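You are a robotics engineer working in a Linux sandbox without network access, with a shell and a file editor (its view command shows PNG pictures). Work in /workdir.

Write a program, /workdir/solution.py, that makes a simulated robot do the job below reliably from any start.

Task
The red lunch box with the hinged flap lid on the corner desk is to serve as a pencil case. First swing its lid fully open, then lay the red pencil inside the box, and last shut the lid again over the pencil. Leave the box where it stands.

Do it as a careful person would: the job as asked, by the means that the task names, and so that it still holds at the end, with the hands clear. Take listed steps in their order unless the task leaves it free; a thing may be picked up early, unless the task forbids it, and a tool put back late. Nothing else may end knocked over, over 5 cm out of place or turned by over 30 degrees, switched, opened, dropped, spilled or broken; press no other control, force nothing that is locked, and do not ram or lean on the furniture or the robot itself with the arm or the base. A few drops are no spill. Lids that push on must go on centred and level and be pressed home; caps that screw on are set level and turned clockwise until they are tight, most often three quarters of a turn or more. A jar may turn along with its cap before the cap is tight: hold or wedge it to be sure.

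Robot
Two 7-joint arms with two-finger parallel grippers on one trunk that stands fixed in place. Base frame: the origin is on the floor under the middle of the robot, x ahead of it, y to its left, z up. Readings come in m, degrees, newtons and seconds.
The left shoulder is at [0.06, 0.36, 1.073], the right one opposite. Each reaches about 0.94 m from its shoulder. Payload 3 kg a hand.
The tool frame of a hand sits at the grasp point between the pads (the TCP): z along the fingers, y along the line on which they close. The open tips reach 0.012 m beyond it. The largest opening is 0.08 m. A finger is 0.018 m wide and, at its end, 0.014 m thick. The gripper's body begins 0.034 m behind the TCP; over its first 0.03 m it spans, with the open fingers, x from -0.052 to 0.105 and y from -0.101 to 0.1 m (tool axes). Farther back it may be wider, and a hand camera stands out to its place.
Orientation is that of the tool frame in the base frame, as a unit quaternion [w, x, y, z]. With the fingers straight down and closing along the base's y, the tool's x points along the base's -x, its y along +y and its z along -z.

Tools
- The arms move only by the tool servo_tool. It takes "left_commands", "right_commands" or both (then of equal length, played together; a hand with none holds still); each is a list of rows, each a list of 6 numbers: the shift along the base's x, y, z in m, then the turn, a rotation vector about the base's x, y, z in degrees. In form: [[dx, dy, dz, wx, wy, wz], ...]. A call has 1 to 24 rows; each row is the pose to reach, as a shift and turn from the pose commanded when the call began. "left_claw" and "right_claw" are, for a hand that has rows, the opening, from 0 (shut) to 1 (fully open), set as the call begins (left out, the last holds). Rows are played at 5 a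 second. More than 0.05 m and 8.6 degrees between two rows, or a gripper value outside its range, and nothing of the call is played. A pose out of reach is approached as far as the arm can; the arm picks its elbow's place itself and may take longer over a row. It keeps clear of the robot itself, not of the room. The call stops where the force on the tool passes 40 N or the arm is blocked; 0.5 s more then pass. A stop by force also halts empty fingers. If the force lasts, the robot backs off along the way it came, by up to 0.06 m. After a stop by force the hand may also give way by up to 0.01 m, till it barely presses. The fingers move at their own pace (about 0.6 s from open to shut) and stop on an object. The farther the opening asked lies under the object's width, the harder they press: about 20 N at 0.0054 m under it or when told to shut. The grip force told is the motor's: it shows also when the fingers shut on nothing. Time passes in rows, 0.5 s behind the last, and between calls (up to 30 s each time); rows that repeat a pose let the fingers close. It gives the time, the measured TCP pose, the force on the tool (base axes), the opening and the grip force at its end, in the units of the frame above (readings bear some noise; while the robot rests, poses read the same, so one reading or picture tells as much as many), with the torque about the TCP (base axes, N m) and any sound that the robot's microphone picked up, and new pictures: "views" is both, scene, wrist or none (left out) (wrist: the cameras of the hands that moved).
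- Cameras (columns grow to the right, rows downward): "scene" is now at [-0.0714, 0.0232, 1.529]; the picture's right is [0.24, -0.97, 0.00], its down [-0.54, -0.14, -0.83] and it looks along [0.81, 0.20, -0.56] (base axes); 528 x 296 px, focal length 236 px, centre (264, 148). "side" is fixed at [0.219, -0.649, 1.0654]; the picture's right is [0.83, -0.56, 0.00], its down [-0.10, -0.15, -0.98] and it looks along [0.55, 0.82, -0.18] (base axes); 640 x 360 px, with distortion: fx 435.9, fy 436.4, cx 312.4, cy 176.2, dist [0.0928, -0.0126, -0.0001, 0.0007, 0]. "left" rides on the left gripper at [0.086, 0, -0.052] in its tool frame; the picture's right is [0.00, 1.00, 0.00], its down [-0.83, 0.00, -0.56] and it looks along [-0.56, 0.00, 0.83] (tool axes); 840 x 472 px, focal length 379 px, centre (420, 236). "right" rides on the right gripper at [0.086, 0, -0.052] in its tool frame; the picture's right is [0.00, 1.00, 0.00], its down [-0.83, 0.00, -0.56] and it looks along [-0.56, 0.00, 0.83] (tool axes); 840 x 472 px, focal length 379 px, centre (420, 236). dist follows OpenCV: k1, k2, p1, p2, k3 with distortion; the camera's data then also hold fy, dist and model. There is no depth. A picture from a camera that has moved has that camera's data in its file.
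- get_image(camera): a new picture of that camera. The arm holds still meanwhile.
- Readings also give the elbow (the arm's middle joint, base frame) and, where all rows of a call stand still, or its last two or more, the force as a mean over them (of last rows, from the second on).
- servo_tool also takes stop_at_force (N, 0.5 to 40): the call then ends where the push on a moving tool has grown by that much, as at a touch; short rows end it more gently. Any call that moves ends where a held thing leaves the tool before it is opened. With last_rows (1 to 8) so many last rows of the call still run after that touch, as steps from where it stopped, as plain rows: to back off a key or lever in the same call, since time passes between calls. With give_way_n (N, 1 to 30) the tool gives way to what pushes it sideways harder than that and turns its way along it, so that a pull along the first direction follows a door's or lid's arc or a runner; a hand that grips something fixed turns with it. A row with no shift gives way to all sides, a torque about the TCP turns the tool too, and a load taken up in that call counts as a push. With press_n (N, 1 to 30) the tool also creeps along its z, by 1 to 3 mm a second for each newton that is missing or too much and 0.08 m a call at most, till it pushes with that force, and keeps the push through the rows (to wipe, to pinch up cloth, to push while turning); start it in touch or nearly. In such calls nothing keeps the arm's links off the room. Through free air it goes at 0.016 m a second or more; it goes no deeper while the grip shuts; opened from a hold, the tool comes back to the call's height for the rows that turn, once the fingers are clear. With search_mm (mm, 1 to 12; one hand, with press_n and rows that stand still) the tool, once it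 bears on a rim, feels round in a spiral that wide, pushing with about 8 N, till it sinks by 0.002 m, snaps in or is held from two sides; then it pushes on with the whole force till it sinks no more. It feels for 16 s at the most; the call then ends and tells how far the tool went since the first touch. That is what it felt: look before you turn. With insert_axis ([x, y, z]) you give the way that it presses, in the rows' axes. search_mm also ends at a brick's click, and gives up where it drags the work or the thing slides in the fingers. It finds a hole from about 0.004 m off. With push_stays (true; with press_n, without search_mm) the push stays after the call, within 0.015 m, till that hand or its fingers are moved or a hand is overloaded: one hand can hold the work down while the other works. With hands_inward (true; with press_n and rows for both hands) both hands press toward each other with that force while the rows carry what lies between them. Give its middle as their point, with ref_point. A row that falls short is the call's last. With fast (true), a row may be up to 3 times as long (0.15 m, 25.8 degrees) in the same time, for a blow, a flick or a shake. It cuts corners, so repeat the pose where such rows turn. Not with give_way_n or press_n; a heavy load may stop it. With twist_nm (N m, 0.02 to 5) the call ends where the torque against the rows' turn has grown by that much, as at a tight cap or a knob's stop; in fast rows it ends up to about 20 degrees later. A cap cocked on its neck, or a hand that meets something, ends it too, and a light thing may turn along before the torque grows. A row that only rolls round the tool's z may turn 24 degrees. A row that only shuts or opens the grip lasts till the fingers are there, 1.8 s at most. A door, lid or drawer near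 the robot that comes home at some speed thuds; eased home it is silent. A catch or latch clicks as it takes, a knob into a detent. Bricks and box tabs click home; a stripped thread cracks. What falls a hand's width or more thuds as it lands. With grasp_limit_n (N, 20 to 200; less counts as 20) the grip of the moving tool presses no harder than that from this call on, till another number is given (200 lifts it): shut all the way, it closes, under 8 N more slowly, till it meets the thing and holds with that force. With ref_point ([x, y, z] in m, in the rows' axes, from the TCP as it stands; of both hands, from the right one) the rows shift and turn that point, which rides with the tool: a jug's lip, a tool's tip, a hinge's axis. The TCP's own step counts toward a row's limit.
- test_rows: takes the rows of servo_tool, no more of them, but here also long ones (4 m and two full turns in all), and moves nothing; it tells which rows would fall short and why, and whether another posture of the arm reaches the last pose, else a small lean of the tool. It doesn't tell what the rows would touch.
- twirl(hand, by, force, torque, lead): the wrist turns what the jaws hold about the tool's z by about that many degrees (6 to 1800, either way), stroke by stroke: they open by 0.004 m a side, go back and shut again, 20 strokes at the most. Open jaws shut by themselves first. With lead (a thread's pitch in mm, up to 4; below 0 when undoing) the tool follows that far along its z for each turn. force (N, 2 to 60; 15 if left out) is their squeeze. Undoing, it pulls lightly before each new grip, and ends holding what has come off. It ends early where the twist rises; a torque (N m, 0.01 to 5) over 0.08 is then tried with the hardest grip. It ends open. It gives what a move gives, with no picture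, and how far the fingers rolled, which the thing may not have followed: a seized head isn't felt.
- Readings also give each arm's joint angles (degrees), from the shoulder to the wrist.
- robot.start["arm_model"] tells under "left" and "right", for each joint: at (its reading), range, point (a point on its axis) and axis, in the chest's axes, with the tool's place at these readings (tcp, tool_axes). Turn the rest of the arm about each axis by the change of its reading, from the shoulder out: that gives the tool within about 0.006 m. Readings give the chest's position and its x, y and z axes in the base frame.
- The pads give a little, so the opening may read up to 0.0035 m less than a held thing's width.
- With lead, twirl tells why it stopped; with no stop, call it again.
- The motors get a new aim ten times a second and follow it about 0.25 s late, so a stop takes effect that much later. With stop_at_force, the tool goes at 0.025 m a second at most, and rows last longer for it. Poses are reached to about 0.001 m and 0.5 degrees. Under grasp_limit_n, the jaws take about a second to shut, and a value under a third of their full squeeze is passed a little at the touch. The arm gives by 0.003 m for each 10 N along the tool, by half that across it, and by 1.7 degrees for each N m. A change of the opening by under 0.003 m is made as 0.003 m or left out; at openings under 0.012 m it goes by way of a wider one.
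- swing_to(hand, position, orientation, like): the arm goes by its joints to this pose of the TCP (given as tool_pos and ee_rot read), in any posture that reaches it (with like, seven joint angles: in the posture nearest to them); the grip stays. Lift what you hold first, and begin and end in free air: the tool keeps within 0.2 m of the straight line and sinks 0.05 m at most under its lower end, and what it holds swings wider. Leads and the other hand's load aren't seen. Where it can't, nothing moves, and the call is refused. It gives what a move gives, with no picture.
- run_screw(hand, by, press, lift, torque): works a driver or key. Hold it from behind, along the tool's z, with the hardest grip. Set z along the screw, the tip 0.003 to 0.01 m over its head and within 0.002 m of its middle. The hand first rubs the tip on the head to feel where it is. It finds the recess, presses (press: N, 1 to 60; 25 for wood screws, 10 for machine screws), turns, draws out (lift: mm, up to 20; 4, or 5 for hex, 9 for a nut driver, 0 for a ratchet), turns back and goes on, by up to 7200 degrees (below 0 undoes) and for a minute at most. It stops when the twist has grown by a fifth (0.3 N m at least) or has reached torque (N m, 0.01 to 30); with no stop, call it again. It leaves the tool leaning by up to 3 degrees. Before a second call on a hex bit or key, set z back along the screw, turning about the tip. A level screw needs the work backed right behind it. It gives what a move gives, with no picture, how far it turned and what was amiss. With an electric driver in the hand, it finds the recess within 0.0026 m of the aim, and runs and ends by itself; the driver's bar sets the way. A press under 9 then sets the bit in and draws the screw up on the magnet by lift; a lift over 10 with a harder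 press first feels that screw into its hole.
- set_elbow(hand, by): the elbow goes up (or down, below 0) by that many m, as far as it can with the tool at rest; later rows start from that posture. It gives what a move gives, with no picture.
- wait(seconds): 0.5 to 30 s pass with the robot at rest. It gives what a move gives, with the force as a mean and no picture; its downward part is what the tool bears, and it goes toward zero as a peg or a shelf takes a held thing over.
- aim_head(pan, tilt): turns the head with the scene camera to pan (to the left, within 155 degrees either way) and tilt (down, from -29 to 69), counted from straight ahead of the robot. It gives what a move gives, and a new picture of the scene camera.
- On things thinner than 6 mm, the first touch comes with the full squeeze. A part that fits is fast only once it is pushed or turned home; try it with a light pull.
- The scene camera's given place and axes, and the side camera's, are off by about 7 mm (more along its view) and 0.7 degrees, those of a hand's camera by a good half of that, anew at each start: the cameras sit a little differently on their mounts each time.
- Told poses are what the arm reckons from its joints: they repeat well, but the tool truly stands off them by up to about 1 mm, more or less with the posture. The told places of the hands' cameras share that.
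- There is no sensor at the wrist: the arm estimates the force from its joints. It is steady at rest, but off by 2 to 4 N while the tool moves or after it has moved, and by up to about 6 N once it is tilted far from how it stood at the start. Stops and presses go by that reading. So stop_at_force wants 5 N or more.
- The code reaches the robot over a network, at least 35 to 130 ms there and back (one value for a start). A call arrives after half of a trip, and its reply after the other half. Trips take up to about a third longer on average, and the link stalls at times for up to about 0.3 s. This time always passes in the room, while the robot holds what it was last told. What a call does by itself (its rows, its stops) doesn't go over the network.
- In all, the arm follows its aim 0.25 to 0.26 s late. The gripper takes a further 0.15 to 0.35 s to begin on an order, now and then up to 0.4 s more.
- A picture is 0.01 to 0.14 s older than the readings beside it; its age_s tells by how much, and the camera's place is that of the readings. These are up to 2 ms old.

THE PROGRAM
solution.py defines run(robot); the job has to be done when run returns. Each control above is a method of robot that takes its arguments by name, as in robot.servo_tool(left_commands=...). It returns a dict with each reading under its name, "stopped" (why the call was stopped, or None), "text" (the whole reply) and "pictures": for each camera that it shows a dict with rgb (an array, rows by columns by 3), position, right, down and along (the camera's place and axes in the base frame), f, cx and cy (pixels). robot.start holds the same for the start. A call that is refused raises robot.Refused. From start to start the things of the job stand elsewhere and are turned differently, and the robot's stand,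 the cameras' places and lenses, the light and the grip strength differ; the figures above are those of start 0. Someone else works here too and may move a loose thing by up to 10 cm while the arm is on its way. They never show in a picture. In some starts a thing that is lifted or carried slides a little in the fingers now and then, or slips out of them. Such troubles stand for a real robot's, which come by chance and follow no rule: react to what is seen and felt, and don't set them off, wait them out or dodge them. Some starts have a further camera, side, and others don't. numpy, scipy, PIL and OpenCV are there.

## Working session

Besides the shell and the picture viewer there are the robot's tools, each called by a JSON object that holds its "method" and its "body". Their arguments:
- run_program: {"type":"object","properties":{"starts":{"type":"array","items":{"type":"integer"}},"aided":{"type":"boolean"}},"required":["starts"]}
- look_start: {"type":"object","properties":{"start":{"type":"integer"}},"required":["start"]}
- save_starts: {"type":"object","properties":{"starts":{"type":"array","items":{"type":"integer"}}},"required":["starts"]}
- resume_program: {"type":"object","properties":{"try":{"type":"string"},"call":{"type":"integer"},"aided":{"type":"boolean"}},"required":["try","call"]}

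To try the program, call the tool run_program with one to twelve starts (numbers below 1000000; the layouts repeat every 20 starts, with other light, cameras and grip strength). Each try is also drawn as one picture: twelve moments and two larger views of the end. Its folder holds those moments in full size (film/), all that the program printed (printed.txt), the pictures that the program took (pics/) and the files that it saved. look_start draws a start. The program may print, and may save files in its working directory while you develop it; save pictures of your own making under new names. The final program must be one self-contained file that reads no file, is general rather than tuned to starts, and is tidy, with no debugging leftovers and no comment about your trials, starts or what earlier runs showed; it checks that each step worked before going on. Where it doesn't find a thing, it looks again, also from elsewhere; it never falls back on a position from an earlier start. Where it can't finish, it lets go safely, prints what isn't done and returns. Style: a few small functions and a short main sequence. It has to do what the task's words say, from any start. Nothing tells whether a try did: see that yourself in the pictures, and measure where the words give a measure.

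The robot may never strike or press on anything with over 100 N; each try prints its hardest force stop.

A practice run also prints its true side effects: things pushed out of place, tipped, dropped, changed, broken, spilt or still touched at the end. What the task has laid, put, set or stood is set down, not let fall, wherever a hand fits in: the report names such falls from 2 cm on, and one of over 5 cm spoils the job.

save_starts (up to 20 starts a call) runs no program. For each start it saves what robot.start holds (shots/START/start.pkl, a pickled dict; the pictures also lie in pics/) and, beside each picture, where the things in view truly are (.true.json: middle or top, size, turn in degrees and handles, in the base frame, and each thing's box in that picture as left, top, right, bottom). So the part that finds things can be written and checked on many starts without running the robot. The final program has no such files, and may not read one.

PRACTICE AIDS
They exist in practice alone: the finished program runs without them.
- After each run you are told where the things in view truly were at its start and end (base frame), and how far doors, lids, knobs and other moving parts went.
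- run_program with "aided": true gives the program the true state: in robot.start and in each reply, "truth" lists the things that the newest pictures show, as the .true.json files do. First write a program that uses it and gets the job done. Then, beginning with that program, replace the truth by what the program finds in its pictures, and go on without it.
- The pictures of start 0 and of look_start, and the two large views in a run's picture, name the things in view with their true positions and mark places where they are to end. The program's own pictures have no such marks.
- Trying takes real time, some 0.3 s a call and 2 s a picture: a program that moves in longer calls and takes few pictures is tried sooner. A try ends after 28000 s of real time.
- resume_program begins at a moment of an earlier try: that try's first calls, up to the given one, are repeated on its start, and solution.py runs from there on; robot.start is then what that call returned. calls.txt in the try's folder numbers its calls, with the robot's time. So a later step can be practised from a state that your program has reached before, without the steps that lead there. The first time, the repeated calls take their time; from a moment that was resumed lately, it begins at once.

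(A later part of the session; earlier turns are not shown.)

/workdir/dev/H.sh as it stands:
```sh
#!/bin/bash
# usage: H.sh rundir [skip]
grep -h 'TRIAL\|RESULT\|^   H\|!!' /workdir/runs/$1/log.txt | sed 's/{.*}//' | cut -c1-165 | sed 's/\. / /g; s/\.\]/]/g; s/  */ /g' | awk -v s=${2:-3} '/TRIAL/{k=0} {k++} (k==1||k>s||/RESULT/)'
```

```bash
cd /workdir; cat src/a_geo.py src/b_arm.py src/e_move.py
```

```text
"""Open the red lunch box, lay the red pencil in it and shut it again."""
from collections import namedtuple
from itertools import product

import cv2
import numpy as np
from scipy.optimize import least_squares
from scipy.spatial import ConvexHull
from scipy.spatial.transform import Rotation

UP = np.array([0., 0., 1.])
DESK = .73
HINGE_Z, HINGE_BACK = .775, .071      # height of the hinge; how far it lies behind the box's middle
HALF_LONG, HALF_WIDE, CORNER = .105, .069, .0235
LID_THICK, LID_AJAR, LID_OPEN = .03, 2.6, 105


class Failed(Exception):
    """A step that could not be done."""


# ---------------------------------------------------------------- geometry

def unit(v):
    return np.asarray(v, float) / np.linalg.norm(v)


def turn(axis, degrees):
    return Rotation.from_rotvec(unit(axis) * degrees, degrees=True).as_matrix()


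def frame(z, x):
    """Tool axes with the fingers along z and the camera on the side of x."""
    z = unit(z)
    x = unit(x - z * np.dot(x, z))
    return np.column_stack([x, np.cross(z, x), z])


def lean(toward, degrees):
    """Turn that tips the top of an upright thing toward a level direction."""
    return turn(np.cross(UP, toward), degrees)


def block_distance(points, half, corner=0.):
    """Distance of points from a block about the origin whose upright edges are rounded."""
    d = abs(points) - half + [corner, corner, 0]
    side = np.linalg.norm(np.maximum(d[..., :2], 0), axis=-1) + np.minimum(d[..., :2].max(-1), 0) - corner
    return np.hypot(np.maximum(side, 0), np.maximum(d[..., 2], 0)) + np.minimum(np.maximum(side, d[..., 2]), 0)


def rod_distance(points, a, b):
    along = np.clip((points - a) @ (b - a) / np.dot(b - a, b - a), 0, 1)
    return np.linalg.norm(points - a - along[..., None] * (b - a), axis=-1)


class Box:
    """Where the box stands and how far its lid is open: front points from the hinge to the lip, side along the hinge."""

    def __init__(self, x, y, heading, angle=0.):
        self.pose, self.angle = np.array([x, y, heading]), angle
        self.front = turn(UP, heading)[:, 0]
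        self.side = np.cross(UP, self.front)
        self.middle = np.array([x, y, DESK])
        self.hinge = np.array([x, y, HINGE_Z]) - HINGE_BACK * self.front

    def offset(self, other):
        """How far the other box stands from this one, and by how many degrees it is turned."""
        return np.linalg.norm(other.middle - self.middle), (other.pose[2] - self.pose[2] + 180) % 360 - 180

    def lid_axes(self, angle):
        """Columns: from the hinge to the lip, along the hinge, out of the lid's top."""
        return lean(-self.front, angle) @ np.column_stack([self.front, self.side, UP])

    def distance(self, points, angle):
        base = (points - self.middle - .022 * UP) @ self.lid_axes(0)
        lid = (points - self.hinge) @ self.lid_axes(angle) - [HINGE_BACK, 0, LID_THICK / 2]
        return np.minimum(block_distance(base, np.array([HALF_WIDE, HALF_LONG, .022]), CORNER),
                          block_distance(lid, np.array([HALF_WIDE, HALF_LONG, LID_THICK / 2]), CORNER))


def room_distance(points, corner):
    """Distance from the desk top and the furniture around it, which is placed from the desk's near left corner."""
    p = points - corner
    monitor = block_distance(p - [.49, -.12, .53], np.array([.355, .12, .22]))
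    mug = rod_distance(p, np.array([.35, -.36, 0]), np.array([.35, -.36, .06])) - .075
    fleece = rod_distance(p, np.array([.06, -.77, -.03]), np.array([.5, -1.17, .2])) - .04
    chair = rod_distance(p, np.array([.28, -1.04, .15]), np.array([.56, -1.2, .22])) - .09
    return np.minimum.reduce([p[..., 2], monitor, mug, fleece, chair])


# ---------------------------------------------------------------- arms

# Balls (x, y, z, radius in the tool frame) that fill the palm, the camera and the wrist.
HAND = np.array([[0, y, z, r] for y in (-.08, -.04, 0, .04, .08) for z, r in ((-.056, .02), (-.08, .025))]
                + [[-.036, 0, -.064, .02], [.096, 0, -.066, .02], [.055, 0, -.085, .012],
                   [0, -.065, -.125, .028], [0, .065, -.125, .028]]
                + [[0, 0, z, .048] for z in (-.14, -.19, -.245)])
FINGERS = np.array([[0, y, -.006, .02] for y in (-.045, 0, .045)])
RADII = np.r_[[.085] * 4, [.07] * 4, [.06] * 2, HAND[:, 3], FINGERS[:, 3]]
BERTH = RADII + .015 * (np.arange(len(RADII)) < 10)    # the links keep wider of the other arm than the hand does
WRIST_REACH = .719
CAMERA = np.array([.086, 0, -.052])

Pose = namedtuple('Pose', 'p R')
# A route has poses, the lid's angle at each, what speaks against it, how close the hand may come to the box,
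# and the jaws' openings.
Route = namedtuple('Route', 'poses angles cost snug widths', defaults=[0, .008, None])
Pencil = namedtuple('Pencil', 'middle way')
Plan = namedtuple('Plan', 'room score arm route postures')


def shifted(pose, shift):
    return Pose(pose.p + shift, pose.R)


def twist(a, b):
    return Rotation.from_matrix(b.R @ a.R.T).as_rotvec(degrees=True)


def between(a, b, share):
    return Pose(a.p + (b.p - a.p) * share, Rotation.from_rotvec(twist(a, b) * share, degrees=True).as_matrix() @ a.R)


class Arm:
    """One arm: its kinematics for many postures at once, its readings and its commanded pose."""

    def __init__(self, start, side):
        model, chest = start['arm_model'][side], np.array(start['chest position'])
        self.side = side
        self.zero, self.axes = np.array(model['at']), np.array(model['axis'])
        self.low, self.high = np.array(model['range']).T
        self.points = chest + model['point']
        self.tool = Pose(chest + model['tcp'], np.array(model['tool_axes']).T)
        self.read(start)
        self.aim = self.pose

    def read(self, reply):
        rotation = Rotation.from_quat(np.roll(reply[self.side + '_ee_rot'], -1))
        self.pose = Pose(np.array(reply[self.side + '_tool_pos']), rotation.as_matrix())
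        self.force = np.array(reply[self.side + '_contact_force'])
        self.width = reply[self.side + '_gripper_width']
        self.joints = np.array(reply[self.side + '_joint angles'])

    def forward(self, q):
        R, shift = np.tile(np.eye(3), (len(q), 1, 1)), np.zeros((len(q), 3))
        points, axes = [], []
        for point, axis, angles in zip(self.points, self.axes, (q - self.zero).T):
            points.append(R @ point + shift)
            axes.append(R @ axis)
            R = R @ Rotation.from_rotvec(np.outer(angles, axis), degrees=True).as_matrix()
            shift = points[-1] - R @ point
        return np.stack(points, 1), np.stack(axes, 1), Pose(R @ self.tool.p + shift, R @ self.tool.R)

    def inverse(self, q, goal, rounds):
        """Postures that reach the goals with the least motion from q, and how far they miss."""
        for _ in range(rounds):
            points, axes, tool = self.forward(q)
            askew = Rotation.from_matrix(goal.R @ tool.R.transpose(0, 2, 1)).as_rotvec()
            miss = np.hstack([goal.p - tool.p, .2 * askew])
            J = np.concatenate([np.cross(axes, tool.p[:, None] - points), .2 * axes], 2)
            step = np.degrees(J @ np.linalg.solve(J.transpose(0, 2, 1) @ J + 1e-4 * np.eye(6), miss[..., None]))
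            q = np.clip(q + step[..., 0] / np.maximum(1, abs(step).max(1) / 25), self.low, self.high)
        return q, np.linalg.norm(miss, axis=1)

    def balls(self, q):
        """Middles of the balls that fill the arm; their sizes are RADII."""
        points, axes, tool = self.forward(q)
        shoulder, elbow, wrist = points[:, 1], points[:, 3], points[:, 5]
        links = [shoulder + (elbow - shoulder) * s for s in (0, .33, .67, 1)]
        links += [elbow + (wrist - elbow) * s for s in (.25, .5, .75, 1)]
        links += [wrist + axes[:, 5] * s for s in (-.055, .055)]
        hand = tool.p[:, None] + np.vstack([HAND, FINGERS])[:, :3] @ tool.R.transpose(0, 2, 1)
        return np.concatenate([np.stack(links, 1), hand], 1)

    def leeway(self, q, box, angle, corner, other, snug=None):
        """Room left in each posture, in m. With snug, the fingers may touch and the hand may come that much closer to the box."""
        balls = self.balls(q)
        body = slice(-len(FINGERS) if snug else None)
        reach = WRIST_REACH - np.linalg.norm(balls[:, 7] - balls[:, 0], axis=1)
        joint = np.minimum(q - self.low, self.high - q).min(1)
        pillar = rod_distance(balls[:, 6:], self.points[0] - .4 * UP, self.points[0]) - RADII[6:] - .12
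        folded = np.linalg.norm(balls[:, 10:, None] - balls[:, None, 2:6], axis=3) - RADII[10:, None] - RADII[2:6]
        apart = np.linalg.norm(balls[:, body, None] - other, axis=3) - BERTH[body, None] - BERTH
        room = (room_distance(balls, corner) - RADII)[:, body]
        near = (box.distance(balls, angle) - RADII)[:, body]
        return np.minimum.reduce([2 * reach, joint / 500, pillar.min(1), folded.min((1, 2)) + .02, apart.min((1, 2)),
                                  room.min(1), near.min(1) + (snug or -.005)])

    def plan(self, routes, box, corner, other, prefer=0, shunned=()):
        """The route, and the postures along it, that leave the most room.

        other holds the other arm's balls, prefer the worth of an elbow held out, shunned the postures not to start near.
        """
        seeds = [self.zero + [swivel, 0, -swivel, 0, 0, 0, roll] for swivel in (-80, -40, 0, 40, 80) for roll in (-170, -60, 50)]
        seeds = np.array([self.joints] + seeds)
        chosen = np.repeat(np.arange(len(routes)), len(seeds))
        angles, snug = routes[0].angles, routes[0].snug
        order = np.arange(len(angles))[::-1 if angles[0] > angles[-1] else 1]    # postures are easier to find at a low lid
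        postures, room = np.tile(seeds, (len(routes), 1))[:, None], np.full(len(chosen), .03)
        for i in order:
            goal = Pose(*(np.array(part)[chosen] for part in zip(*(route.poses[i] for route in routes))))
            q, miss = self.inverse(postures[:, -1], goal, 20 if i == order[0] else 4)
            room = np.minimum(room, self.leeway(q, box, angles[i], corner, other, snug if i else None) - 5 * miss)
            hopeful = room >= min(-.03, room.max())
            chosen, postures, room = chosen[hopeful], np.hstack([postures, q[:, None]])[hopeful], room[hopeful]
        postures = postures[:, 1 + order]
        for share in np.linspace(0, 1, 13)[2:-1]:
            way = self.joints + (postures[:, 0] - self.joints) * share
            room = np.minimum(room, self.leeway(way, box, angles[0], corner, other))
        for posture in shunned:
            room[abs(postures[:, 0] - posture).max(1) < 15] = -1
        score = np.minimum(room, 6 * room) - np.array([route.cost for route in routes])[chosen]
        elbow_out = self.forward(postures[:, -1])[0][:, 3, 1] * np.sign(self.points[0, 1])
        best = np.argmax(score + prefer * elbow_out - abs(postures[:, 0] - self.joints).sum(1) * 1e-5)
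        return Plan(room[best], score[best], self, routes[chosen[best]], postures[best])


# ---------------------------------------------------------------- moving

class Rig:
    """The robot with its two arms, and what it has seen: the desk's corner, the box at first (home) and now."""

    def __init__(self, robot):
        self.robot = robot
        self.arms = Arm(robot.start, 'left'), Arm(robot.start, 'right')
        self.corner = self.home = self.box = self.views = None
        self.reply, self.setbacks, self.pencil_taken = robot.start, 0, False

    def other(self, arm):
        return self.arms[arm is self.arms[0]]

    def read(self, reply):
        self.reply = reply
        for arm in self.arms:
            arm.read(reply)
        return reply

    def look(self, camera):
        keep(self, camera, self.robot.get_image(camera=camera)); return self.kept  #DEV
        return self.robot.get_image(camera=camera)['pictures'][camera]

    def move(self, paths, step=.03, claw=None, **options):
        """Leads each arm through its poses; False where a force or the arm's reach ended the move."""
        rows = {arm: [arm.aim] for arm in paths}
        for goals in zip(*paths.values()):
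            legs = [(rows[arm][-1], goal) for arm, goal in zip(paths, goals)]
            span = max(max(np.linalg.norm(b.p - a.p), np.linalg.norm(twist(a, b)) * .004) for a, b in legs)
            count = int(span / step) + 1
            for arm, (a, b) in zip(paths, legs):
                rows[arm] += [between(a, b, (i + 1) / count) for i in range(count)]
        for first in range(1, len(rows[arm]), 24):
            for arm in paths:
                part = rows[arm][first:first + 24]
                options[arm.side + '_commands'] = [[*(pose.p - arm.aim.p), *twist(arm.aim, pose)] for pose in part]
                if claw is not None:
                    options[arm.side + '_claw'] = min(claw / .08, 1)
                arm.aim = part[-1]
            reply = self.read(self.robot.servo_tool(**options))
            if reply['stopped'] or 'out of reach' in reply['text']:
                log('   !!', reply['stopped'], [l for l in reply['text'].split('\n') if 'reach' in l])  #DEV
                for arm in self.arms if reply['stopped'] else paths:
                    arm.aim = arm.pose
                return False
        return True

    def lead(self, arm, poses, **options):
        if not self.move({arm: poses}, **options):
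            raise Failed(f'the {arm.side} hand was stopped on its way')

    def settle(self, arm, width):
        """Sets the jaws in free air and counts later moves from where the hand has come to rest."""
        self.grip(arm, width)
        log('   off', np.round((arm.pose.p - arm.aim.p) * 1e3, 1), np.round(twist(arm.aim, arm.pose), 1))  #DEV
        arm.aim = arm.pose

    def grip(self, arm, width, **options):
        self.move({arm: [arm.aim] * 4}, claw=width, **options)

    def plan(self, arms, routes, box, other_joints=None, prefer=0, refused=()):
        """The best plan for one of the arms, the other standing where it is or in the given posture."""
        plans = []
        for arm in arms:
            other = self.other(arm)
            balls = other.balls(np.array([other.joints if other_joints is None else other_joints]))[0]
            shunned = [plan.postures[0] for plan in refused if plan.arm is arm]
            plans.append(arm.plan(routes, box, self.corner, balls, prefer, shunned))
        return max(plans, key=lambda plan: plan.score)

    def swing(self, plan):
        """Goes by the joints to the first pose of a plan; False if the robot finds no way there."""
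        arm, first = plan.arm, plan.route.poses[0]
        try:
            reply = self.read(self.robot.swing_to(
                hand=arm.side, position=first.p.tolist(), like=plan.postures[0].tolist(),
                orientation=np.roll(Rotation.from_matrix(first.R).as_quat(), 1).tolist()))
        except self.robot.Refused as refusal:
            log('   refused', str(refusal)[:400], arm.joints, np.round(plan.postures[0]), self.other(arm).joints)  #DEV
            return False
        arm.aim = arm.pose
        if reply['stopped']:
            raise Failed(f'the {arm.side} arm was stopped on its way')
        return True

    def can_follow(self, arm, route):
        rows = [[*(pose.p - arm.aim.p), *twist(arm.aim, pose)] for pose in route.poses]
        text = self.robot.test_rows(**{arm.side + '_commands': rows})['text']
        if 'fall short' in text: log('   test', text[:200])  #DEV
        return 'fall short' not in text

    def set_out(self, arms, routes, prefer=0):
        """Brings one of the arms to the start of the best route that it can follow."""
        refused = []
        for _ in range(8):
            plan = self.plan(arms, routes, self.box, prefer=prefer, refused=refused)
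            log('  plan', plan.arm.side, round(plan.room, 3), round(plan.route.cost, 4))  #DEV
            if plan.room < -.02:
                break
            if not self.swing(plan):
                refused.append(plan)
            elif self.can_follow(plan.arm, plan.route):
                return plan.arm, plan.route
            else:
                routes = [route for route in routes if route is not plan.route] or routes
        raise Failed('no hand finds a way there')


def park(rig, arm):
    spots = [np.array([x, np.sign(arm.points[0, 1]) * y, 1.02]) for x, y in ((.36, .3), (.33, .2))]
    if min(np.linalg.norm(arm.pose.p - spot) for spot in spots) > .01:
        turns = [frame(-UP, turn(UP, yaw) @ [-1, 0, 0]) for yaw in (0, 90)]
        rig.set_out([arm], [Route([Pose(*pose)], [rig.box.angle]) for pose in product(spots, turns)])


def let_go(rig):
    """Sets down a pencil that is still held, and draws the hands back from the things on the desk."""
    for arm in rig.arms:
        if arm.pose.p[2] < 1 and arm.pose.p[0] > .4:
            holding = .004 < arm.width < .011
            if holding:
                rig.move({arm: [Pose(np.r_[arm.aim.p[:2], DESK + .014], arm.aim.R)]}, step=.01, stop_at_force=6)
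            rig.grip(arm, .02 if holding else .08 * (arm.width > .004))
            back = shifted(arm.aim, -.04 * arm.aim.R[:, 2])
            rig.move({arm: [back, shifted(back, .05 * UP)]}, step=.01)
```

```bash
cd /workdir; cat src/h_job.py src/z_dev.py; for d in runs/111_*; do echo $d; bash dev/H.sh $(basename $d) 1 | head -50; done
```

```text
# ---------------------------------------------------------------- the other steps

def swing_lid(rig, shutting):
    """Carries the lid to its end. If the jaws then cannot open freely, it is taken back up, where it leans off the finger."""
    box = rig.box
    arm, route = rig.set_out(rig.arms, lid_routes(box, shutting))
    rig.settle(arm, .08)
    check_box(rig, arm)
    rig.lead(arm, route.poses[1:2], step=.015)
    rig.settle(arm, .08)
    rig.lead(arm, route.poses[2:3], step=.005)
    rig.grip(arm, route.widths[0], grasp_limit_n=20)
    rig.box = Box(*box.pose, LID_OPEN)
    out = [(arm.width, state(rig))]  #DEV
    stages = list(zip(route.poses[2:-2], route.widths))
    for pose, width in stages[1:]:
        rig.lead(arm, [pose], step=.008, claw=width)
        out.append(stage(rig, arm, box))  #DEV
    idle = arm.force
    rig.grip(arm, .08)
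    log('  release', idle, arm.force, arm.width)  #DEV
    if shutting and arm.force[2] - idle[2] > 5.5:
        for pose, width in stages[-1:] * 2 + stages[::-1]:
            rig.lead(arm, [pose], step=.008, claw=width)
            log('   back', stage(rig, arm, box))  #DEV
        raise Failed('the lid has caught on a finger')
    rig.lead(arm, route.poses[-2:], step=.01)
    log('  swing', *out, state(rig))  #DEV
    rig.box = Box(*box.pose, route.angles[-1])
    park(rig, arm)
    rig.box = Box(*box.pose, LID_OPEN)


def press_lid(rig):
    arm, route = rig.set_out(rig.arms, press_routes(rig.box))
    rig.grip(arm, 0)
    rig.lead(arm, route.poses[1:2], step=.02)
    idle = arm.force[2]
    for depth in np.arange(0, .02, .003):
        moved = rig.move({arm: [shifted(route.poses[2], -depth * UP)]}, step=.001)
        log('  press', depth, arm.force, arm.pose.p[2], state(rig))  #DEV
        if not moved or 'click' in rig.reply['text'] or arm.force[2] - idle > 27:
            break
    rig.lead(arm, route.poses[1::-1], step=.02)


def slide_box(rig, goal):
    arm, route = rig.set_out(rig.arms, slide_routes(rig.box, goal))
    rig.grip(arm, route.widths[0])
    rig.lead(arm, route.poses[1:2], step=.02)
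    for _ in range(3):
        if rig.move({arm: route.poses[2:4]}, step=.003):
            break
    log('  slide', np.round(goal.pose * [1e3, 1e3, 1]), arm.force, arm.pose.p[2], state(rig))  #DEV
    rig.lead(arm, [shifted(arm.aim, .09 * UP)], step=.015)
    rig.box = goal


def pinch_up(rig, arm, grasp):
    """Feels for what the pencil lies on and shuts the jaws just clear of it, lest they gather up paper."""
    rig.lead(arm, [shifted(grasp, .008 * UP)], step=.02)
    rig.move({arm: [shifted(grasp, -.0035 * UP)] * 3}, step=.0015)
    ground = arm.pose.p[2] - grasp.p[2]
    log('  ground', round(ground * 1e3, 1), arm.force)  #DEV
    if ground > .003:
        raise Failed('a finger has come down on something')
    rig.lead(arm, [shifted(grasp, (ground + .0015) * UP)] * 3)
    log('  clear', round((arm.pose.p[2] - grasp.p[2]) * 1e3, 1), arm.force)  #DEV
    rig.grip(arm, 0, grasp_limit_n=20)
    rig.pencil_taken = True


def carry_pencil(rig):
    """Lays the pencil in the box or, where no hand can, at a place from which the other one can."""
    box, pencil = rig.box, find_pencil(rig)
    routes = carry_routes(box, pencil, places_in_box(box), (-12, 0, 12))
    routes += carry_routes(box, pencil, places_on_desk(box, rig.corner), (0,))
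    arm, route = rig.set_out(rig.arms, routes)
    rig.settle(arm, route.widths[0])
    seen = spot_pencil(rig.look(arm.side), pencil.middle)
    log('  pencil', np.round(pencil.middle, 3), seen and np.round((seen.middle - pencil.middle) * 1e3), pen(rig))  #DEV
    if not seen or np.linalg.norm(seen.middle - pencil.middle) > .02 or abs(seen.way @ pencil.way) < .98:
        raise Failed('the pencil has been moved')
    pinch_up(rig, arm, shifted(route.poses[1], seen.middle - pencil.middle))
    for poses, step in ((route.poses[2:-1], .02), ([shifted(route.poses[-1], .01 * UP)], .015), (route.poses[-1:], .003)):
        log('  hold', arm.width, arm.force, pen(rig))  #DEV
        if not .004 < arm.width < .011:
            raise Failed('the pencil is not between the fingers')
        rig.lead(arm, poses, step=step)
    log('  down', arm.width, arm.force, pen(rig), state(rig))  #DEV
    rig.grip(arm, .016)
    rig.lead(arm, route.poses[-2:-4:-1], step=.015)


# ---------------------------------------------------------------- the job

def lid_is_shut(rig):
    return rig.box.angle < rig.home.angle + LID_AJAR / 2


def lid_is_open(rig):
    return rig.box.angle > LID_OPEN - 3


def pencil_is_in(rig):
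    return rig.pencil_taken and any(pencil_on_floor(view, rig.box) for view in rig.views)


def box_is_home(rig):
    distance, turned = rig.box.offset(rig.home)
    return distance < .012 and abs(turned) < 6


def room_left(rig, box):
    """The least room that the hands would have, with the box there, in the steps at the lid that are still to come."""
    room = rig.plan(rig.arms, lid_routes(Box(*box.pose, LID_OPEN), shutting=True), box).room
    if room > -.03 and box.angle < 10:
        room = min(room, rig.plan(rig.arms, lid_routes(box, shutting=False), box).room)
    if room > -.03 and lid_is_shut(rig):
        room = min(room, plan_opening(rig, box)[0] + .003)
    return room


def make_room(rig):
    """Slides the box, by as little as will do, where the hands lack room or it has drifted far; True if it did."""
    box, low = rig.box, rig.box.angle < 10
    best, most = box, -1 if low and box.offset(rig.home)[0] > .052 else room_left(rig, box)
    log('  here', round(most, 3))  #DEV
    if most < (min(.008 * rig.setbacks - .006, .008) if low else -.012):
        for stand in stands(rig.home, box, rig.arms[1].points[0]):
            best, most = max((best, most), (stand, room_left(rig, stand) - .003), key=lambda choice: choice[1])
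            if most > .006:
                break
    if best is not box:
        log('  room', round(most, 3), np.round(rig.home.offset(best), 3))  #DEV
        slide_box(rig, best)
    return best is not box


def open_lid(rig):
    if rig.box.angle < 10 and make_room(rig):
        return
    if lid_is_shut(rig):
        free_catch(rig)
    else:
        swing_lid(rig, shutting=False)


def shut_lid(rig):
    if lid_is_open(rig) and make_room(rig):
        return
    if rig.box.angle < 10:
        press_lid(rig)
    else:
        swing_lid(rig, shutting=True)


def put_box_back(rig):
    slide_box(rig, rig.home)


def insist(rig, step, done, tries):
    """Takes a step and looks at the box, till the look shows that it has worked."""
    for _ in range(tries):
        if done(rig):
            return
        try:
            step(rig)
        except Failed as reason:
            log('FAILED', reason)  #DEV
            print(f'Once more: {reason}.')
            rig.setbacks += 1
            let_go(rig)
        survey(rig)
    if not done(rig):
        raise Failed(f'{tries} attempts have failed')


def run(robot):
    rig = Rig(robot)
    steps = [('opening the lid', open_lid, lid_is_open, 16),
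             ('laying the pencil in the box', carry_pencil, pencil_is_in, 6),
             ('shutting the lid', shut_lid, lid_is_shut, 9),
             ('leaving the box in its place', put_box_back, box_is_home, 4)]
    try:
        find_box(rig)
        while steps:
            insist(rig, *steps[0][1:])
            del steps[0]
    except Failed as reason:
        let_go(rig)
        print(f'Not done: {", ".join(step[0] for step in steps)} ({reason}).')


import pickle
DATA = []
def log(*a):
    print(*a, file=open('log.txt', 'a'))
def thing(rig, name):
    return next((t for t in rig.reply.get('truth', []) if t['name'] == name), None)
def state(rig):
    l, b = thing(rig, 'lunch box lid'), thing(rig, 'lunch box')
    snd = [x[:60] for x in rig.reply.get('text', '').split('\n') if 'click' in x or 'thud' in x]
    return ((l['now'], l['pivot']) if l else ('',), b and (b['yaw'], b.get('tilt', '')), *snd)
def true_box(rig):
    l = thing(rig, 'lunch box lid')
    if not l: return None
    ax = np.array(l['axis']); n = unit(np.cross(UP, ax) * [1, 1, 0])
    if l['now'] < 60: n = unit(n + unit((np.array(l['handles'][0]) - l['pivot']) * [1, 1, 0]))
    return Box(*(np.array(l['pivot']) + HINGE_BACK * n)[:2], np.degrees(np.arctan2(n[1], n[0])), l['now'])
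def error(rig, b):
    t = true_box(rig)
    return np.round(np.r_[(b.middle - t.middle) @ t.lid_axes(0)[:, :2] * 1e3, t.offset(b)[1], b.angle - t.angle], 1) if t else ''
def stage(rig, arm, box):
    t = true_box(rig)
    return f'{arm.width * 1e3:.0f}/' + (f'{t.angle:.0f}/' + ','.join(f'{v:.0f}' for v in (t.middle - box.middle) @ box.lid_axes(0)[:, :2] * 1e3) if t else f'{np.linalg.norm(arm.force):.0f}N') + '*' * len(state(rig)[2:])
def keep(rig, cam, r):
    rig.kept = r['pictures'][cam]
    if 'truth' in r: rig.reply = dict(rig.reply, truth=r['truth'])
    v = dict(rig.kept); v['rgb'] = cv2.imencode('.jpg', v['rgb'], [cv2.IMWRITE_JPEG_QUALITY, 98, cv2.IMWRITE_JPEG_SAMPLING_FACTOR, cv2.IMWRITE_JPEG_SAMPLING_FACTOR_444])[1]
    DATA.append(dict(cam=cam, view=v, truth=r.get('truth'), box=np.r_[rig.box.pose, rig.box.angle])); pickle.dump(DATA, open('data.pkl', 'wb'))
np.set_printoptions(suppress=True, linewidth=200)
def pen(rig):
    p = thing(rig, 'pencil'); return p and (p['centre'], p['yaw'], p.get('tilt'))
runs/111_start0
TRIAL head -87 right (48, 12, 5) hook [-0.03 -0.19 -0.98] 1 idle [-0.5 0.5 -2 ] [ 1 0 -1.5]
 H [-1 2 -1] L [-0 -0 -0] T [ 0.1 0.1 -0.1] c [ 74 104 -4] piv [-1 -2 0] ax [-1.9 0.6] pit -0.2 w 59.4 up 0 dn 0 -0.0
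 H [-3 8 -1] L [ 0 -9 -1] T [ 0.2 -0.1 -0.5] c [ 76 104 -7] piv [ 0 -4 1] ax [-3 1.1] pit 0.2 w 59.0 up 1 dn 1 0.0
 H [-5 16 3] L [ 2 -15 -2] T [ 0.5 0.1 -0.7] c [ 76 104 -6] piv [ 2 -6 -1] ax [-3.6 0 ] pit 1.4 w 59.0 up 3 dn 3 0.0
 H [-3 12 0] L [ 2 -12 -0] T [ 0.2 -0.1 -0.7] c [ 80 103 -14] piv [ 0 -6 1] ax [-4.7 1.1] pit 1.4 w 59.2 up 4 dn 6 0.0
 H [-5 14 3] L [ 2 -14 -3] T [ 0.4 0.1 -0.6] c [ 80 103 -15] piv [ 0 -6 0] ax [-4.7 0.6] pit 1.7 w 59.2 up 4 dn 9 0.1
 H [-1 13 1] L [ 1 -12 -1] T [ 0.2 0 -0.8] c [ 81 102 -21] piv [ 0 -7 0] ax [-5.3 1.1] pit 2.5 w 59.2 up 6 dn 13 0.1
 H [-3 16 3] L [ 2 -13 -3] T [ 0.6 0.1 -0.9] c [ 82 102 -21] piv [ 0 -7 -1] ax [-5.3 0.6] pit 3.3 w 59.2 up 7 dn 14 0.1
 H [-3 16 3] L [ 2 -13 -4] T [ 0.8 0.2 -0.8] c [ 82 102 -21] piv [ 0 -7 -1] ax [-5.3 0.6] pit 3.3 w 59.2 up 7 dn 14 0.1
 H [-3 15 4] L [ 1 -13 -4] T [ 0.9 0.3 -0.8] c [ 83 102 -22] piv [-1 -7 -1] ax [-5.3 0.6] pit 4.5 w 59.2 up 10 dn 13 0.1
 H [-2 13 2] L [ 1 -12 -2] T [ 0.7 0 -0.7] c [ 82 102 -25] piv [-1 -7 0] ax [-5.3 0.6] pit 4.5 w 59.2 up 11 dn 15 0.1
RESULT no V 4 L 4 k 9 0.1
TRIAL head -90 right (48, 12, 5) hook [-0.03 -0.19 -0.98] 1 idle [-2 1 -2.5] [-0.5 -0.5 0.5]
 H [ 1 2 -0] L [ 0 -1 0] T [-0.1 0.1 -0.2] c [ 65 105 -5] piv [-2 -3 1] ax [-1.7 0.6] pit -0.2 w 58.8 up 0 dn 0 -0.0
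 H [-1 6 1] L [ 2 -6 -1] T [-0.2 0.1 -0.2] c [ 68 104 -8] piv [-1 -4 1] ax [-2.9 1.1] pit 0.6 w 58.6 up 2 dn 1 0.0
 H [-3 13 2] L [ 3 -14 -5] T [-0 0.1 -0.8] c [ 70 104 -10] piv [ 1 -7 1] ax [-4.6 1.1] pit 1.0 w 58.6 up 2 dn 3 0.0
 H [-4 15 4] L [ 4 -14 -6] T [ 0.4 0.2 -0.6] c [ 71 104 -10] piv [ 1 -7 0] ax [-5.2 0.6] pit 1.4 w 58.6 up 3 dn 5 0.0
 H [-1 10 1] L [ 2 -9 -5] T [ 0.3 0.2 -0.6] c [ 73 102 -20] piv [ 0 -9 2] ax [-6.3 2.3] pit 1.3 w 58.6 up 5 dn 9 0.1
 !! stopped in row 4 (right hand): the held thing left the tool; the commanded pose is now the measured one []
RESULT no V 4 L 6 k 4 -0.0
TRIAL head -92 right (48, 0, 12) hook [-0.03 -0.19 -0.98] 1 idle [-0.5 1 -3 ] [ 1.5 0 -1.5]
 H [-0 1 1] L [-1 -1 -0] T [-0.1 0.1 -0.1] c [ 74 105 -6] piv [-1 -3 1] ax [-1.7 0.6] pit -0.2 w 59.6 up 0 dn 0 -0.0
 H [-4 11 2] L [ 1 -9 -1] T [ 0 0.2 -0.3] c [ 75 105 -5] piv [-0 -4 0] ax [-2.2 0.6] pit 0.6 w 59.4 up 1 dn -1 0.0
 H [-6 15 4] L [ 1 -14 -2] T [ 0.2 0.4 -0.6] c [ 75 103 -5] piv [ 2 -3 0] ax [-2.8 0.6] pit 0.6 w 59.2 up 2 dn 0 0.0
 H [-4 14 5] L [ 1 -15 -4] T [-0.1 0.2 -0.8] c [ 75 103 -5] piv [ 3 -4 0] ax [-3.4 0 ] pit 0.9 w 59.4 up 3 dn 0 0.1
 H [-7 16 12] L [ 4 -16 -6] T [ 0.6 0.2 -0.4] c [ 74 104 -6] piv [ 3 -4 -1] ax [-2.8 0 ] pit 1.6 w 59.6 up 4 dn 1 0.2
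 H [-3 12 9] L [ -1 -12 -7] T [ 0.7 0.4 -0.8] c [ 77 103 -11] piv [ 2 -4 -1] ax [-3.4 0 ] pit 2.4 w 59.8 up 6 dn 5 0.2
 H [-3 14 11] L [ 1 -14 -7] T [ 0.5 0.2 -0.4] c [ 77 103 -13] piv [ 2 -4 -1] ax [-3.4 0 ] pit 2.8 w 59.8 up 6 dn 7 0.2
 H [-5 15 14] L [ 0 -12 -9] T [ 0.5 0.4 -0.6] c [ 77 103 -16] piv [ 2 -4 -1] ax [-3.4 0 ] pit 3.6 w 59.8 up 8 dn 9 0.2
 H [-7 16 18] L [ 2 -11 -9] T [ 0.6 0.3 -0.4] c [ 77 102 -18] piv [ 2 -3 -1] ax [-3.4 0 ] pit 3.9 w 60.1 up 10 dn 10 0.3
 H [-5 16 20] L [ 1 -11 -9] T [ 0.6 0.3 -0.5] c [ 77 102 -19] piv [ 2 -3 -1] ax [-3.4 0 ] pit 4.3 w 60.1 up 10 dn 10 0.3
RESULT no V 20 L 9 k 9 0.3
runs/111_start77
TRIAL head 91 left (48, 12, 5) hook [-0.14 -0.19 -0.97] 1 idle [-1 1 -0.5] [-1 -0.5 0.5]
 H [-1 4 -1] L [-1 -1 0] T [-0.1 -0 0.3] c [ 73 104 -7] piv [-2 0 2] ax [-0.5 1.1] pit -0.2 w 59.2 up 1 dn 0 -0.0
 H [-2 9 -1] L [ 0 -9 -0] T [-0.2 -0.1 0.5] c [ 76 104 -9] piv [-2 -2 2] ax [-1.7 1.7] pit -0.2 w 58.8 up 2 dn 1 -0.0
 H [-5 14 4] L [ 3 -15 -2] T [-0.6 -0.3 0.6] c [ 74 104 -10] piv [-0 -3 1] ax [-1.7 1.1] pit 0.2 w 58.8 up 1 dn 3 0.0
 H [-1 12 2] L [ 1 -13 -5] T [-0.2 -0.2 0.9] c [ 80 103 -19] piv [-2 -4 5] ax [-2.8 2.9] pit -0.2 w 58.8 up 4 dn 6 0.0
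 H [-2 13 3] L [ 3 -14 -6] T [-0.2 -0.3 0.8] c [ 79 102 -20] piv [-1 -3 3] ax [-2.8 2.3] pit 0.2 w 58.8 up 3 dn 9 0.0
 H [-3 12 6] L [ 3 -13 -7] T [-0.6 -0.3 0.7] c [ 80 103 -20] piv [-2 -3 1] ax [-2.8 1.7] pit 1.4 w 58.8 up 4 dn 10 0.0
 H [-3 15 7] L [ 3 -16 -7] T [-0.7 -0.2 0.7] c [ 82 102 -25] piv [-2 -4 1] ax [-3.4 1.7] pit 2.6 w 58.8 up 7 dn 14 0.0
 H [-3 12 7] L [ 3 -12 -8] T [-1 -0.2 0.6] c [ 82 101 -25] piv [-3 -4 1] ax [-3.4 1.7] pit 3.0 w 58.8 up 8 dn 13 0.0
 H [-3 14 9] L [ 2 -14 -9] T [-1.1 -0.3 0.7] c [ 81 102 -25] piv [-2 -4 1] ax [-3.4 1.7] pit 2.9 w 59.2 up 8 dn 13 0.1
 H [-3 14 10] L [ 2 -12 -9] T [-1.4 -0.3 0.7] c [ 81 102 -26] piv [-3 -4 1] ax [-2.8 1.7] pit 3.7 w 59.2 up 10 dn 13 0.1
RESULT no V 10 L 9 k 9 0.1
TRIAL head 90 left (48, 12, 5) hook [-0.03 -0.19 -0.98] 1 idle [ 0.5 -0.5 0 ] [-0.5 2 0 ]
 H [-2 3 -1] L [-1 -1 -0] T [ 0.1 0 -0 ] c [ 66 105 -6] piv [-3 -3 1] ax [-1.6 1.1] pit -0.2 w 59.2 up 1 dn 0 -0.0
 H [-3 8 -0] L [ -1 -10 1] T [ 0.2 -0.1 0.5] c [ 67 104 -9] piv [-1 -4 3] ax [-2.8 1.7] pit -0.2 w 58.5 up 2 dn 0 -0.0
 H [-3 12 0] L [ 1 -14 -2] T [ 0 -0.1 0.8] c [ 69 104 -14] piv [-1 -6 3] ax [-3.9 2.3] pit 0.2 w 58.5 up 3 dn 3 0.0
 H [-5 13 4] L [ 1 -15 -3] T [-0.3 -0.3 0.8] c [ 70 104 -14] piv [-1 -7 2] ax [-4.5 1.7] pit 0.6 w 58.5 up 3 dn 5 0.0
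 H [-3 11 1] L [ 4 -16 -3] T [0.1 0.1 0.7] c [ 72 102 -21] piv [-2 -7 4] ax [-5.1 2.9] pit 0.6 w 58.5 up 5 dn 8 0.0
 H [-4 14 1] L [ -0 -17 -4] T [ 0.2 -0.5 0.9] c [ 74 102 -25] piv [-2 -8 3] ax [-5.6 2.9] pit 1.4 w 58.1 up 5 dn 12 0.0
 H [-4 11 2] L [ -0 -13 -6] T [ 0 -0.4 0.8] c [ 74 102 -25] piv [-2 -8 2] ax [-5.6 2.3] pit 2.2 w 58.1 up 6 dn 13 0.0
 H [-5 12 2] L [ 0 -15 -6] T [-0.2 -0.6 0.7] c [ 73 103 -25] piv [-2 -8 2] ax [-5.1 1.7] pit 2.6 w 58.1 up 8 dn 13 0.0
 H [-4 12 3] L [ -0 -16 -5] T [-0.3 -0.5 0.7] c [ 73 102 -27] piv [-2 -8 2] ax [-5.1 2.3] pit 3.4 w 58.1 up 9 dn 13 0.0
 H [-6 13 6] L [ 3 -15 -4] T [-0.7 -0.5 0.6] c [ 73 102 -26] piv [-2 -8 1] ax [-5.1 1.7] pit 4.1 w 58.1 up 11 dn 13 0.1
RESULT no V 6 L 6 k 9 0.1
TRIAL head 90 left (48, 0, 12) hook [-0.14 -0.19 -0.97] 1 idle [ 0 0.5 -0.5] [-1 0.5 0 ]
 !! stopped in row 6 (right hand): the force on the tool passed its limit at 40 N (the readings are from after the stop); the commanded pose is now the measured on
 H [-1 -1 -2] L [-0 2 2] T [-0.2 -0.2 0.2] c [ 77 111 -9] piv [-3 -2 3] ax [-1.2 2.3] pit -0.2 w 57.7 up 0 dn 0 -0.0
 H [-1 0 3] L [ 1 -1 1] T [0 0.1 0.1] c [ 81 109 -13] piv [-4 2 4] ax [-1.2 2.9] pit -0.2 w 57.3 up 0 dn 1 -0.0
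 H [-4 8 7] L [ 2 -9 -3] T [ 0 -0.1 0.3] c [ 81 103 -13] piv [-3 5 4] ax [-1.8 2.9] pit -0.2 w 57.0 up 1 dn 2 0.0
 H [-5 14 12] L [ 1 -15 -8] T [-0.2 -0.5 0.6] c [ 80 103 -13] piv [-1 4 3] ax [-2.4 2.3] pit 0.6 w 57.0 up 2 dn 2 0.0
 H [-5 15 17] L [ -0 -13 -10] T [-0.8 -0.7 0.5] c [ 80 103 -13] piv [-1 4 2] ax [-2.4 2.3] pit 1.8 w 57.0 up 3 dn 2 0.0
 H [-6 16 19] L [ 2 -12 -11] T [-1.2 -0.6 0.6] c [ 81 103 -14] piv [-2 4 2] ax [-2.4 2.3] pit 2.1 w 57.0 up 5 dn 2 0.1
 H [-6 15 21] L [ 2 -13 -9] T [-0.9 -0.7 0.6] c [ 80 104 -17] piv [-1 3 3] ax [-2.4 2.9] pit 2.9 w 57.3 up 7 dn 2 0.1
 H [-4 14 20] L [ 0 -12 -10] T [-1 -0.6 0.7] c [ 81 102 -17] piv [-2 4 2] ax [-2.4 2.9] pit 3.7 w 57.3 up 8 dn 3 0.1
 H [-5 15 21] L [ -1 -13 -13] T [-1 -0.7 0.7] c [ 80 103 -17] piv [-1 4 2] ax [-2.4 2.9] pit 3.7 w 57.3 up 9 dn 2 0.1
 H [-6 15 21] L [ 1 -14 -13] T [-1 -0.5 0.6] c [ 80 103 -17] piv [-1 4 2] ax [-2.4 2.3] pit 4.5 w 57.3 up 10 dn 2 0.1
RESULT no V 21 L 13 k 9 0.1
```

```bash
cd /workdir; grep RESULT runs/109*/log.txt runs/110*/log.txt | cut -c1-200; ls -d runs/10[5-9]* runs/11*
```

```text
runs/109_start77/log.txt:RESULT {'x': 0.06, 'N': 16, 'ratio': 1.6, 'fwd': 0, 'drag': 0, 'grip': 55, 'z': -0.004, 'steps': 10, 'rise': 0.0012, 'pad': 1, 'slants': [(42, 30, 0), (42, 30, 9), (46, 36, 0)
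runs/109_start77/log.txt:RESULT {'x': 0.06, 'N': 16, 'ratio': 1.6, 'fwd': 0, 'drag': 0, 'grip': 55, 'z': -0.004, 'steps': 10, 'rise': 0.0012, 'pad': 0, 'slants': [(42, 30, 0), (42, 30, 9), (46, 36, 0)
runs/109_start77/log.txt:RESULT {'x': 0.075, 'N': 16, 'ratio': 1.6, 'fwd': 0, 'drag': 0, 'grip': 55, 'z': -0.004, 'steps': 10, 'rise': 0.0012, 'pad': 1, 'slants': [(42, 30, 0), (42, 30, 9), (46, 36, 0
runs/110_start0/log.txt:RESULT {'x': 0.075, 'N': 16, 'ratio': 1.6, 'fwd': 0.2, 'drag': 0, 'grip': 55, 'z': -0.004, 'steps': 10, 'rise': 0.0012, 'pad': 1, 'slants': [(50, 20, 0), (50, 30, 0), (56, 35, 
runs/110_start0/log.txt:RESULT {'x': 0.09, 'N': 16, 'ratio': 1.6, 'fwd': 0.2, 'drag': 0, 'grip': 55, 'z': -0.004, 'steps': 10, 'rise': 0.0012, 'pad': 1, 'slants': [(50, 20, 0), (50, 30, 0), (56, 35, 0
runs/110_start0/log.txt:RESULT {'x': 0.102, 'N': 16, 'ratio': 1.6, 'fwd': 0.2, 'drag': 0, 'grip': 55, 'z': -0.004, 'steps': 10, 'rise': 0.0012, 'pad': 1, 'slants': [(50, 20, 0), (50, 30, 0), (56, 35, 
runs/110_start77/log.txt:RESULT {'x': 0.075, 'N': 16, 'ratio': 1.6, 'fwd': 0.2, 'drag': 0, 'grip': 55, 'z': -0.004, 'steps': 10, 'rise': 0.0012, 'pad': 1, 'slants': [(50, 20, 0), (50, 30, 0), (56, 35,
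runs/110_start77/log.txt:RESULT {'x': 0.09, 'N': 16, 'ratio': 1.6, 'fwd': 0.2, 'drag': 0, 'grip': 55, 'z': -0.004, 'steps': 10, 'rise': 0.0012, 'pad': 1, 'slants': [(50, 20, 0), (50, 30, 0), (56, 35, 
runs/110_start77/log.txt:RESULT {'x': 0.102, 'N': 16, 'ratio': 1.6, 'fwd': 0.2, 'drag': 0, 'grip': 55, 'z': -0.004, 'steps': 10, 'rise': 0.0012, 'pad': 1, 'slants': [(50, 20, 0), (50, 30, 0), (56, 35,
runs/105_start58018
runs/105_start77
runs/106_start77
runs/107_start77
runs/108_start28014
runs/108_start58018
runs/108_start77
runs/109_start77
runs/110_start0
runs/110_start77
runs/111_start0
runs/111_start77
```

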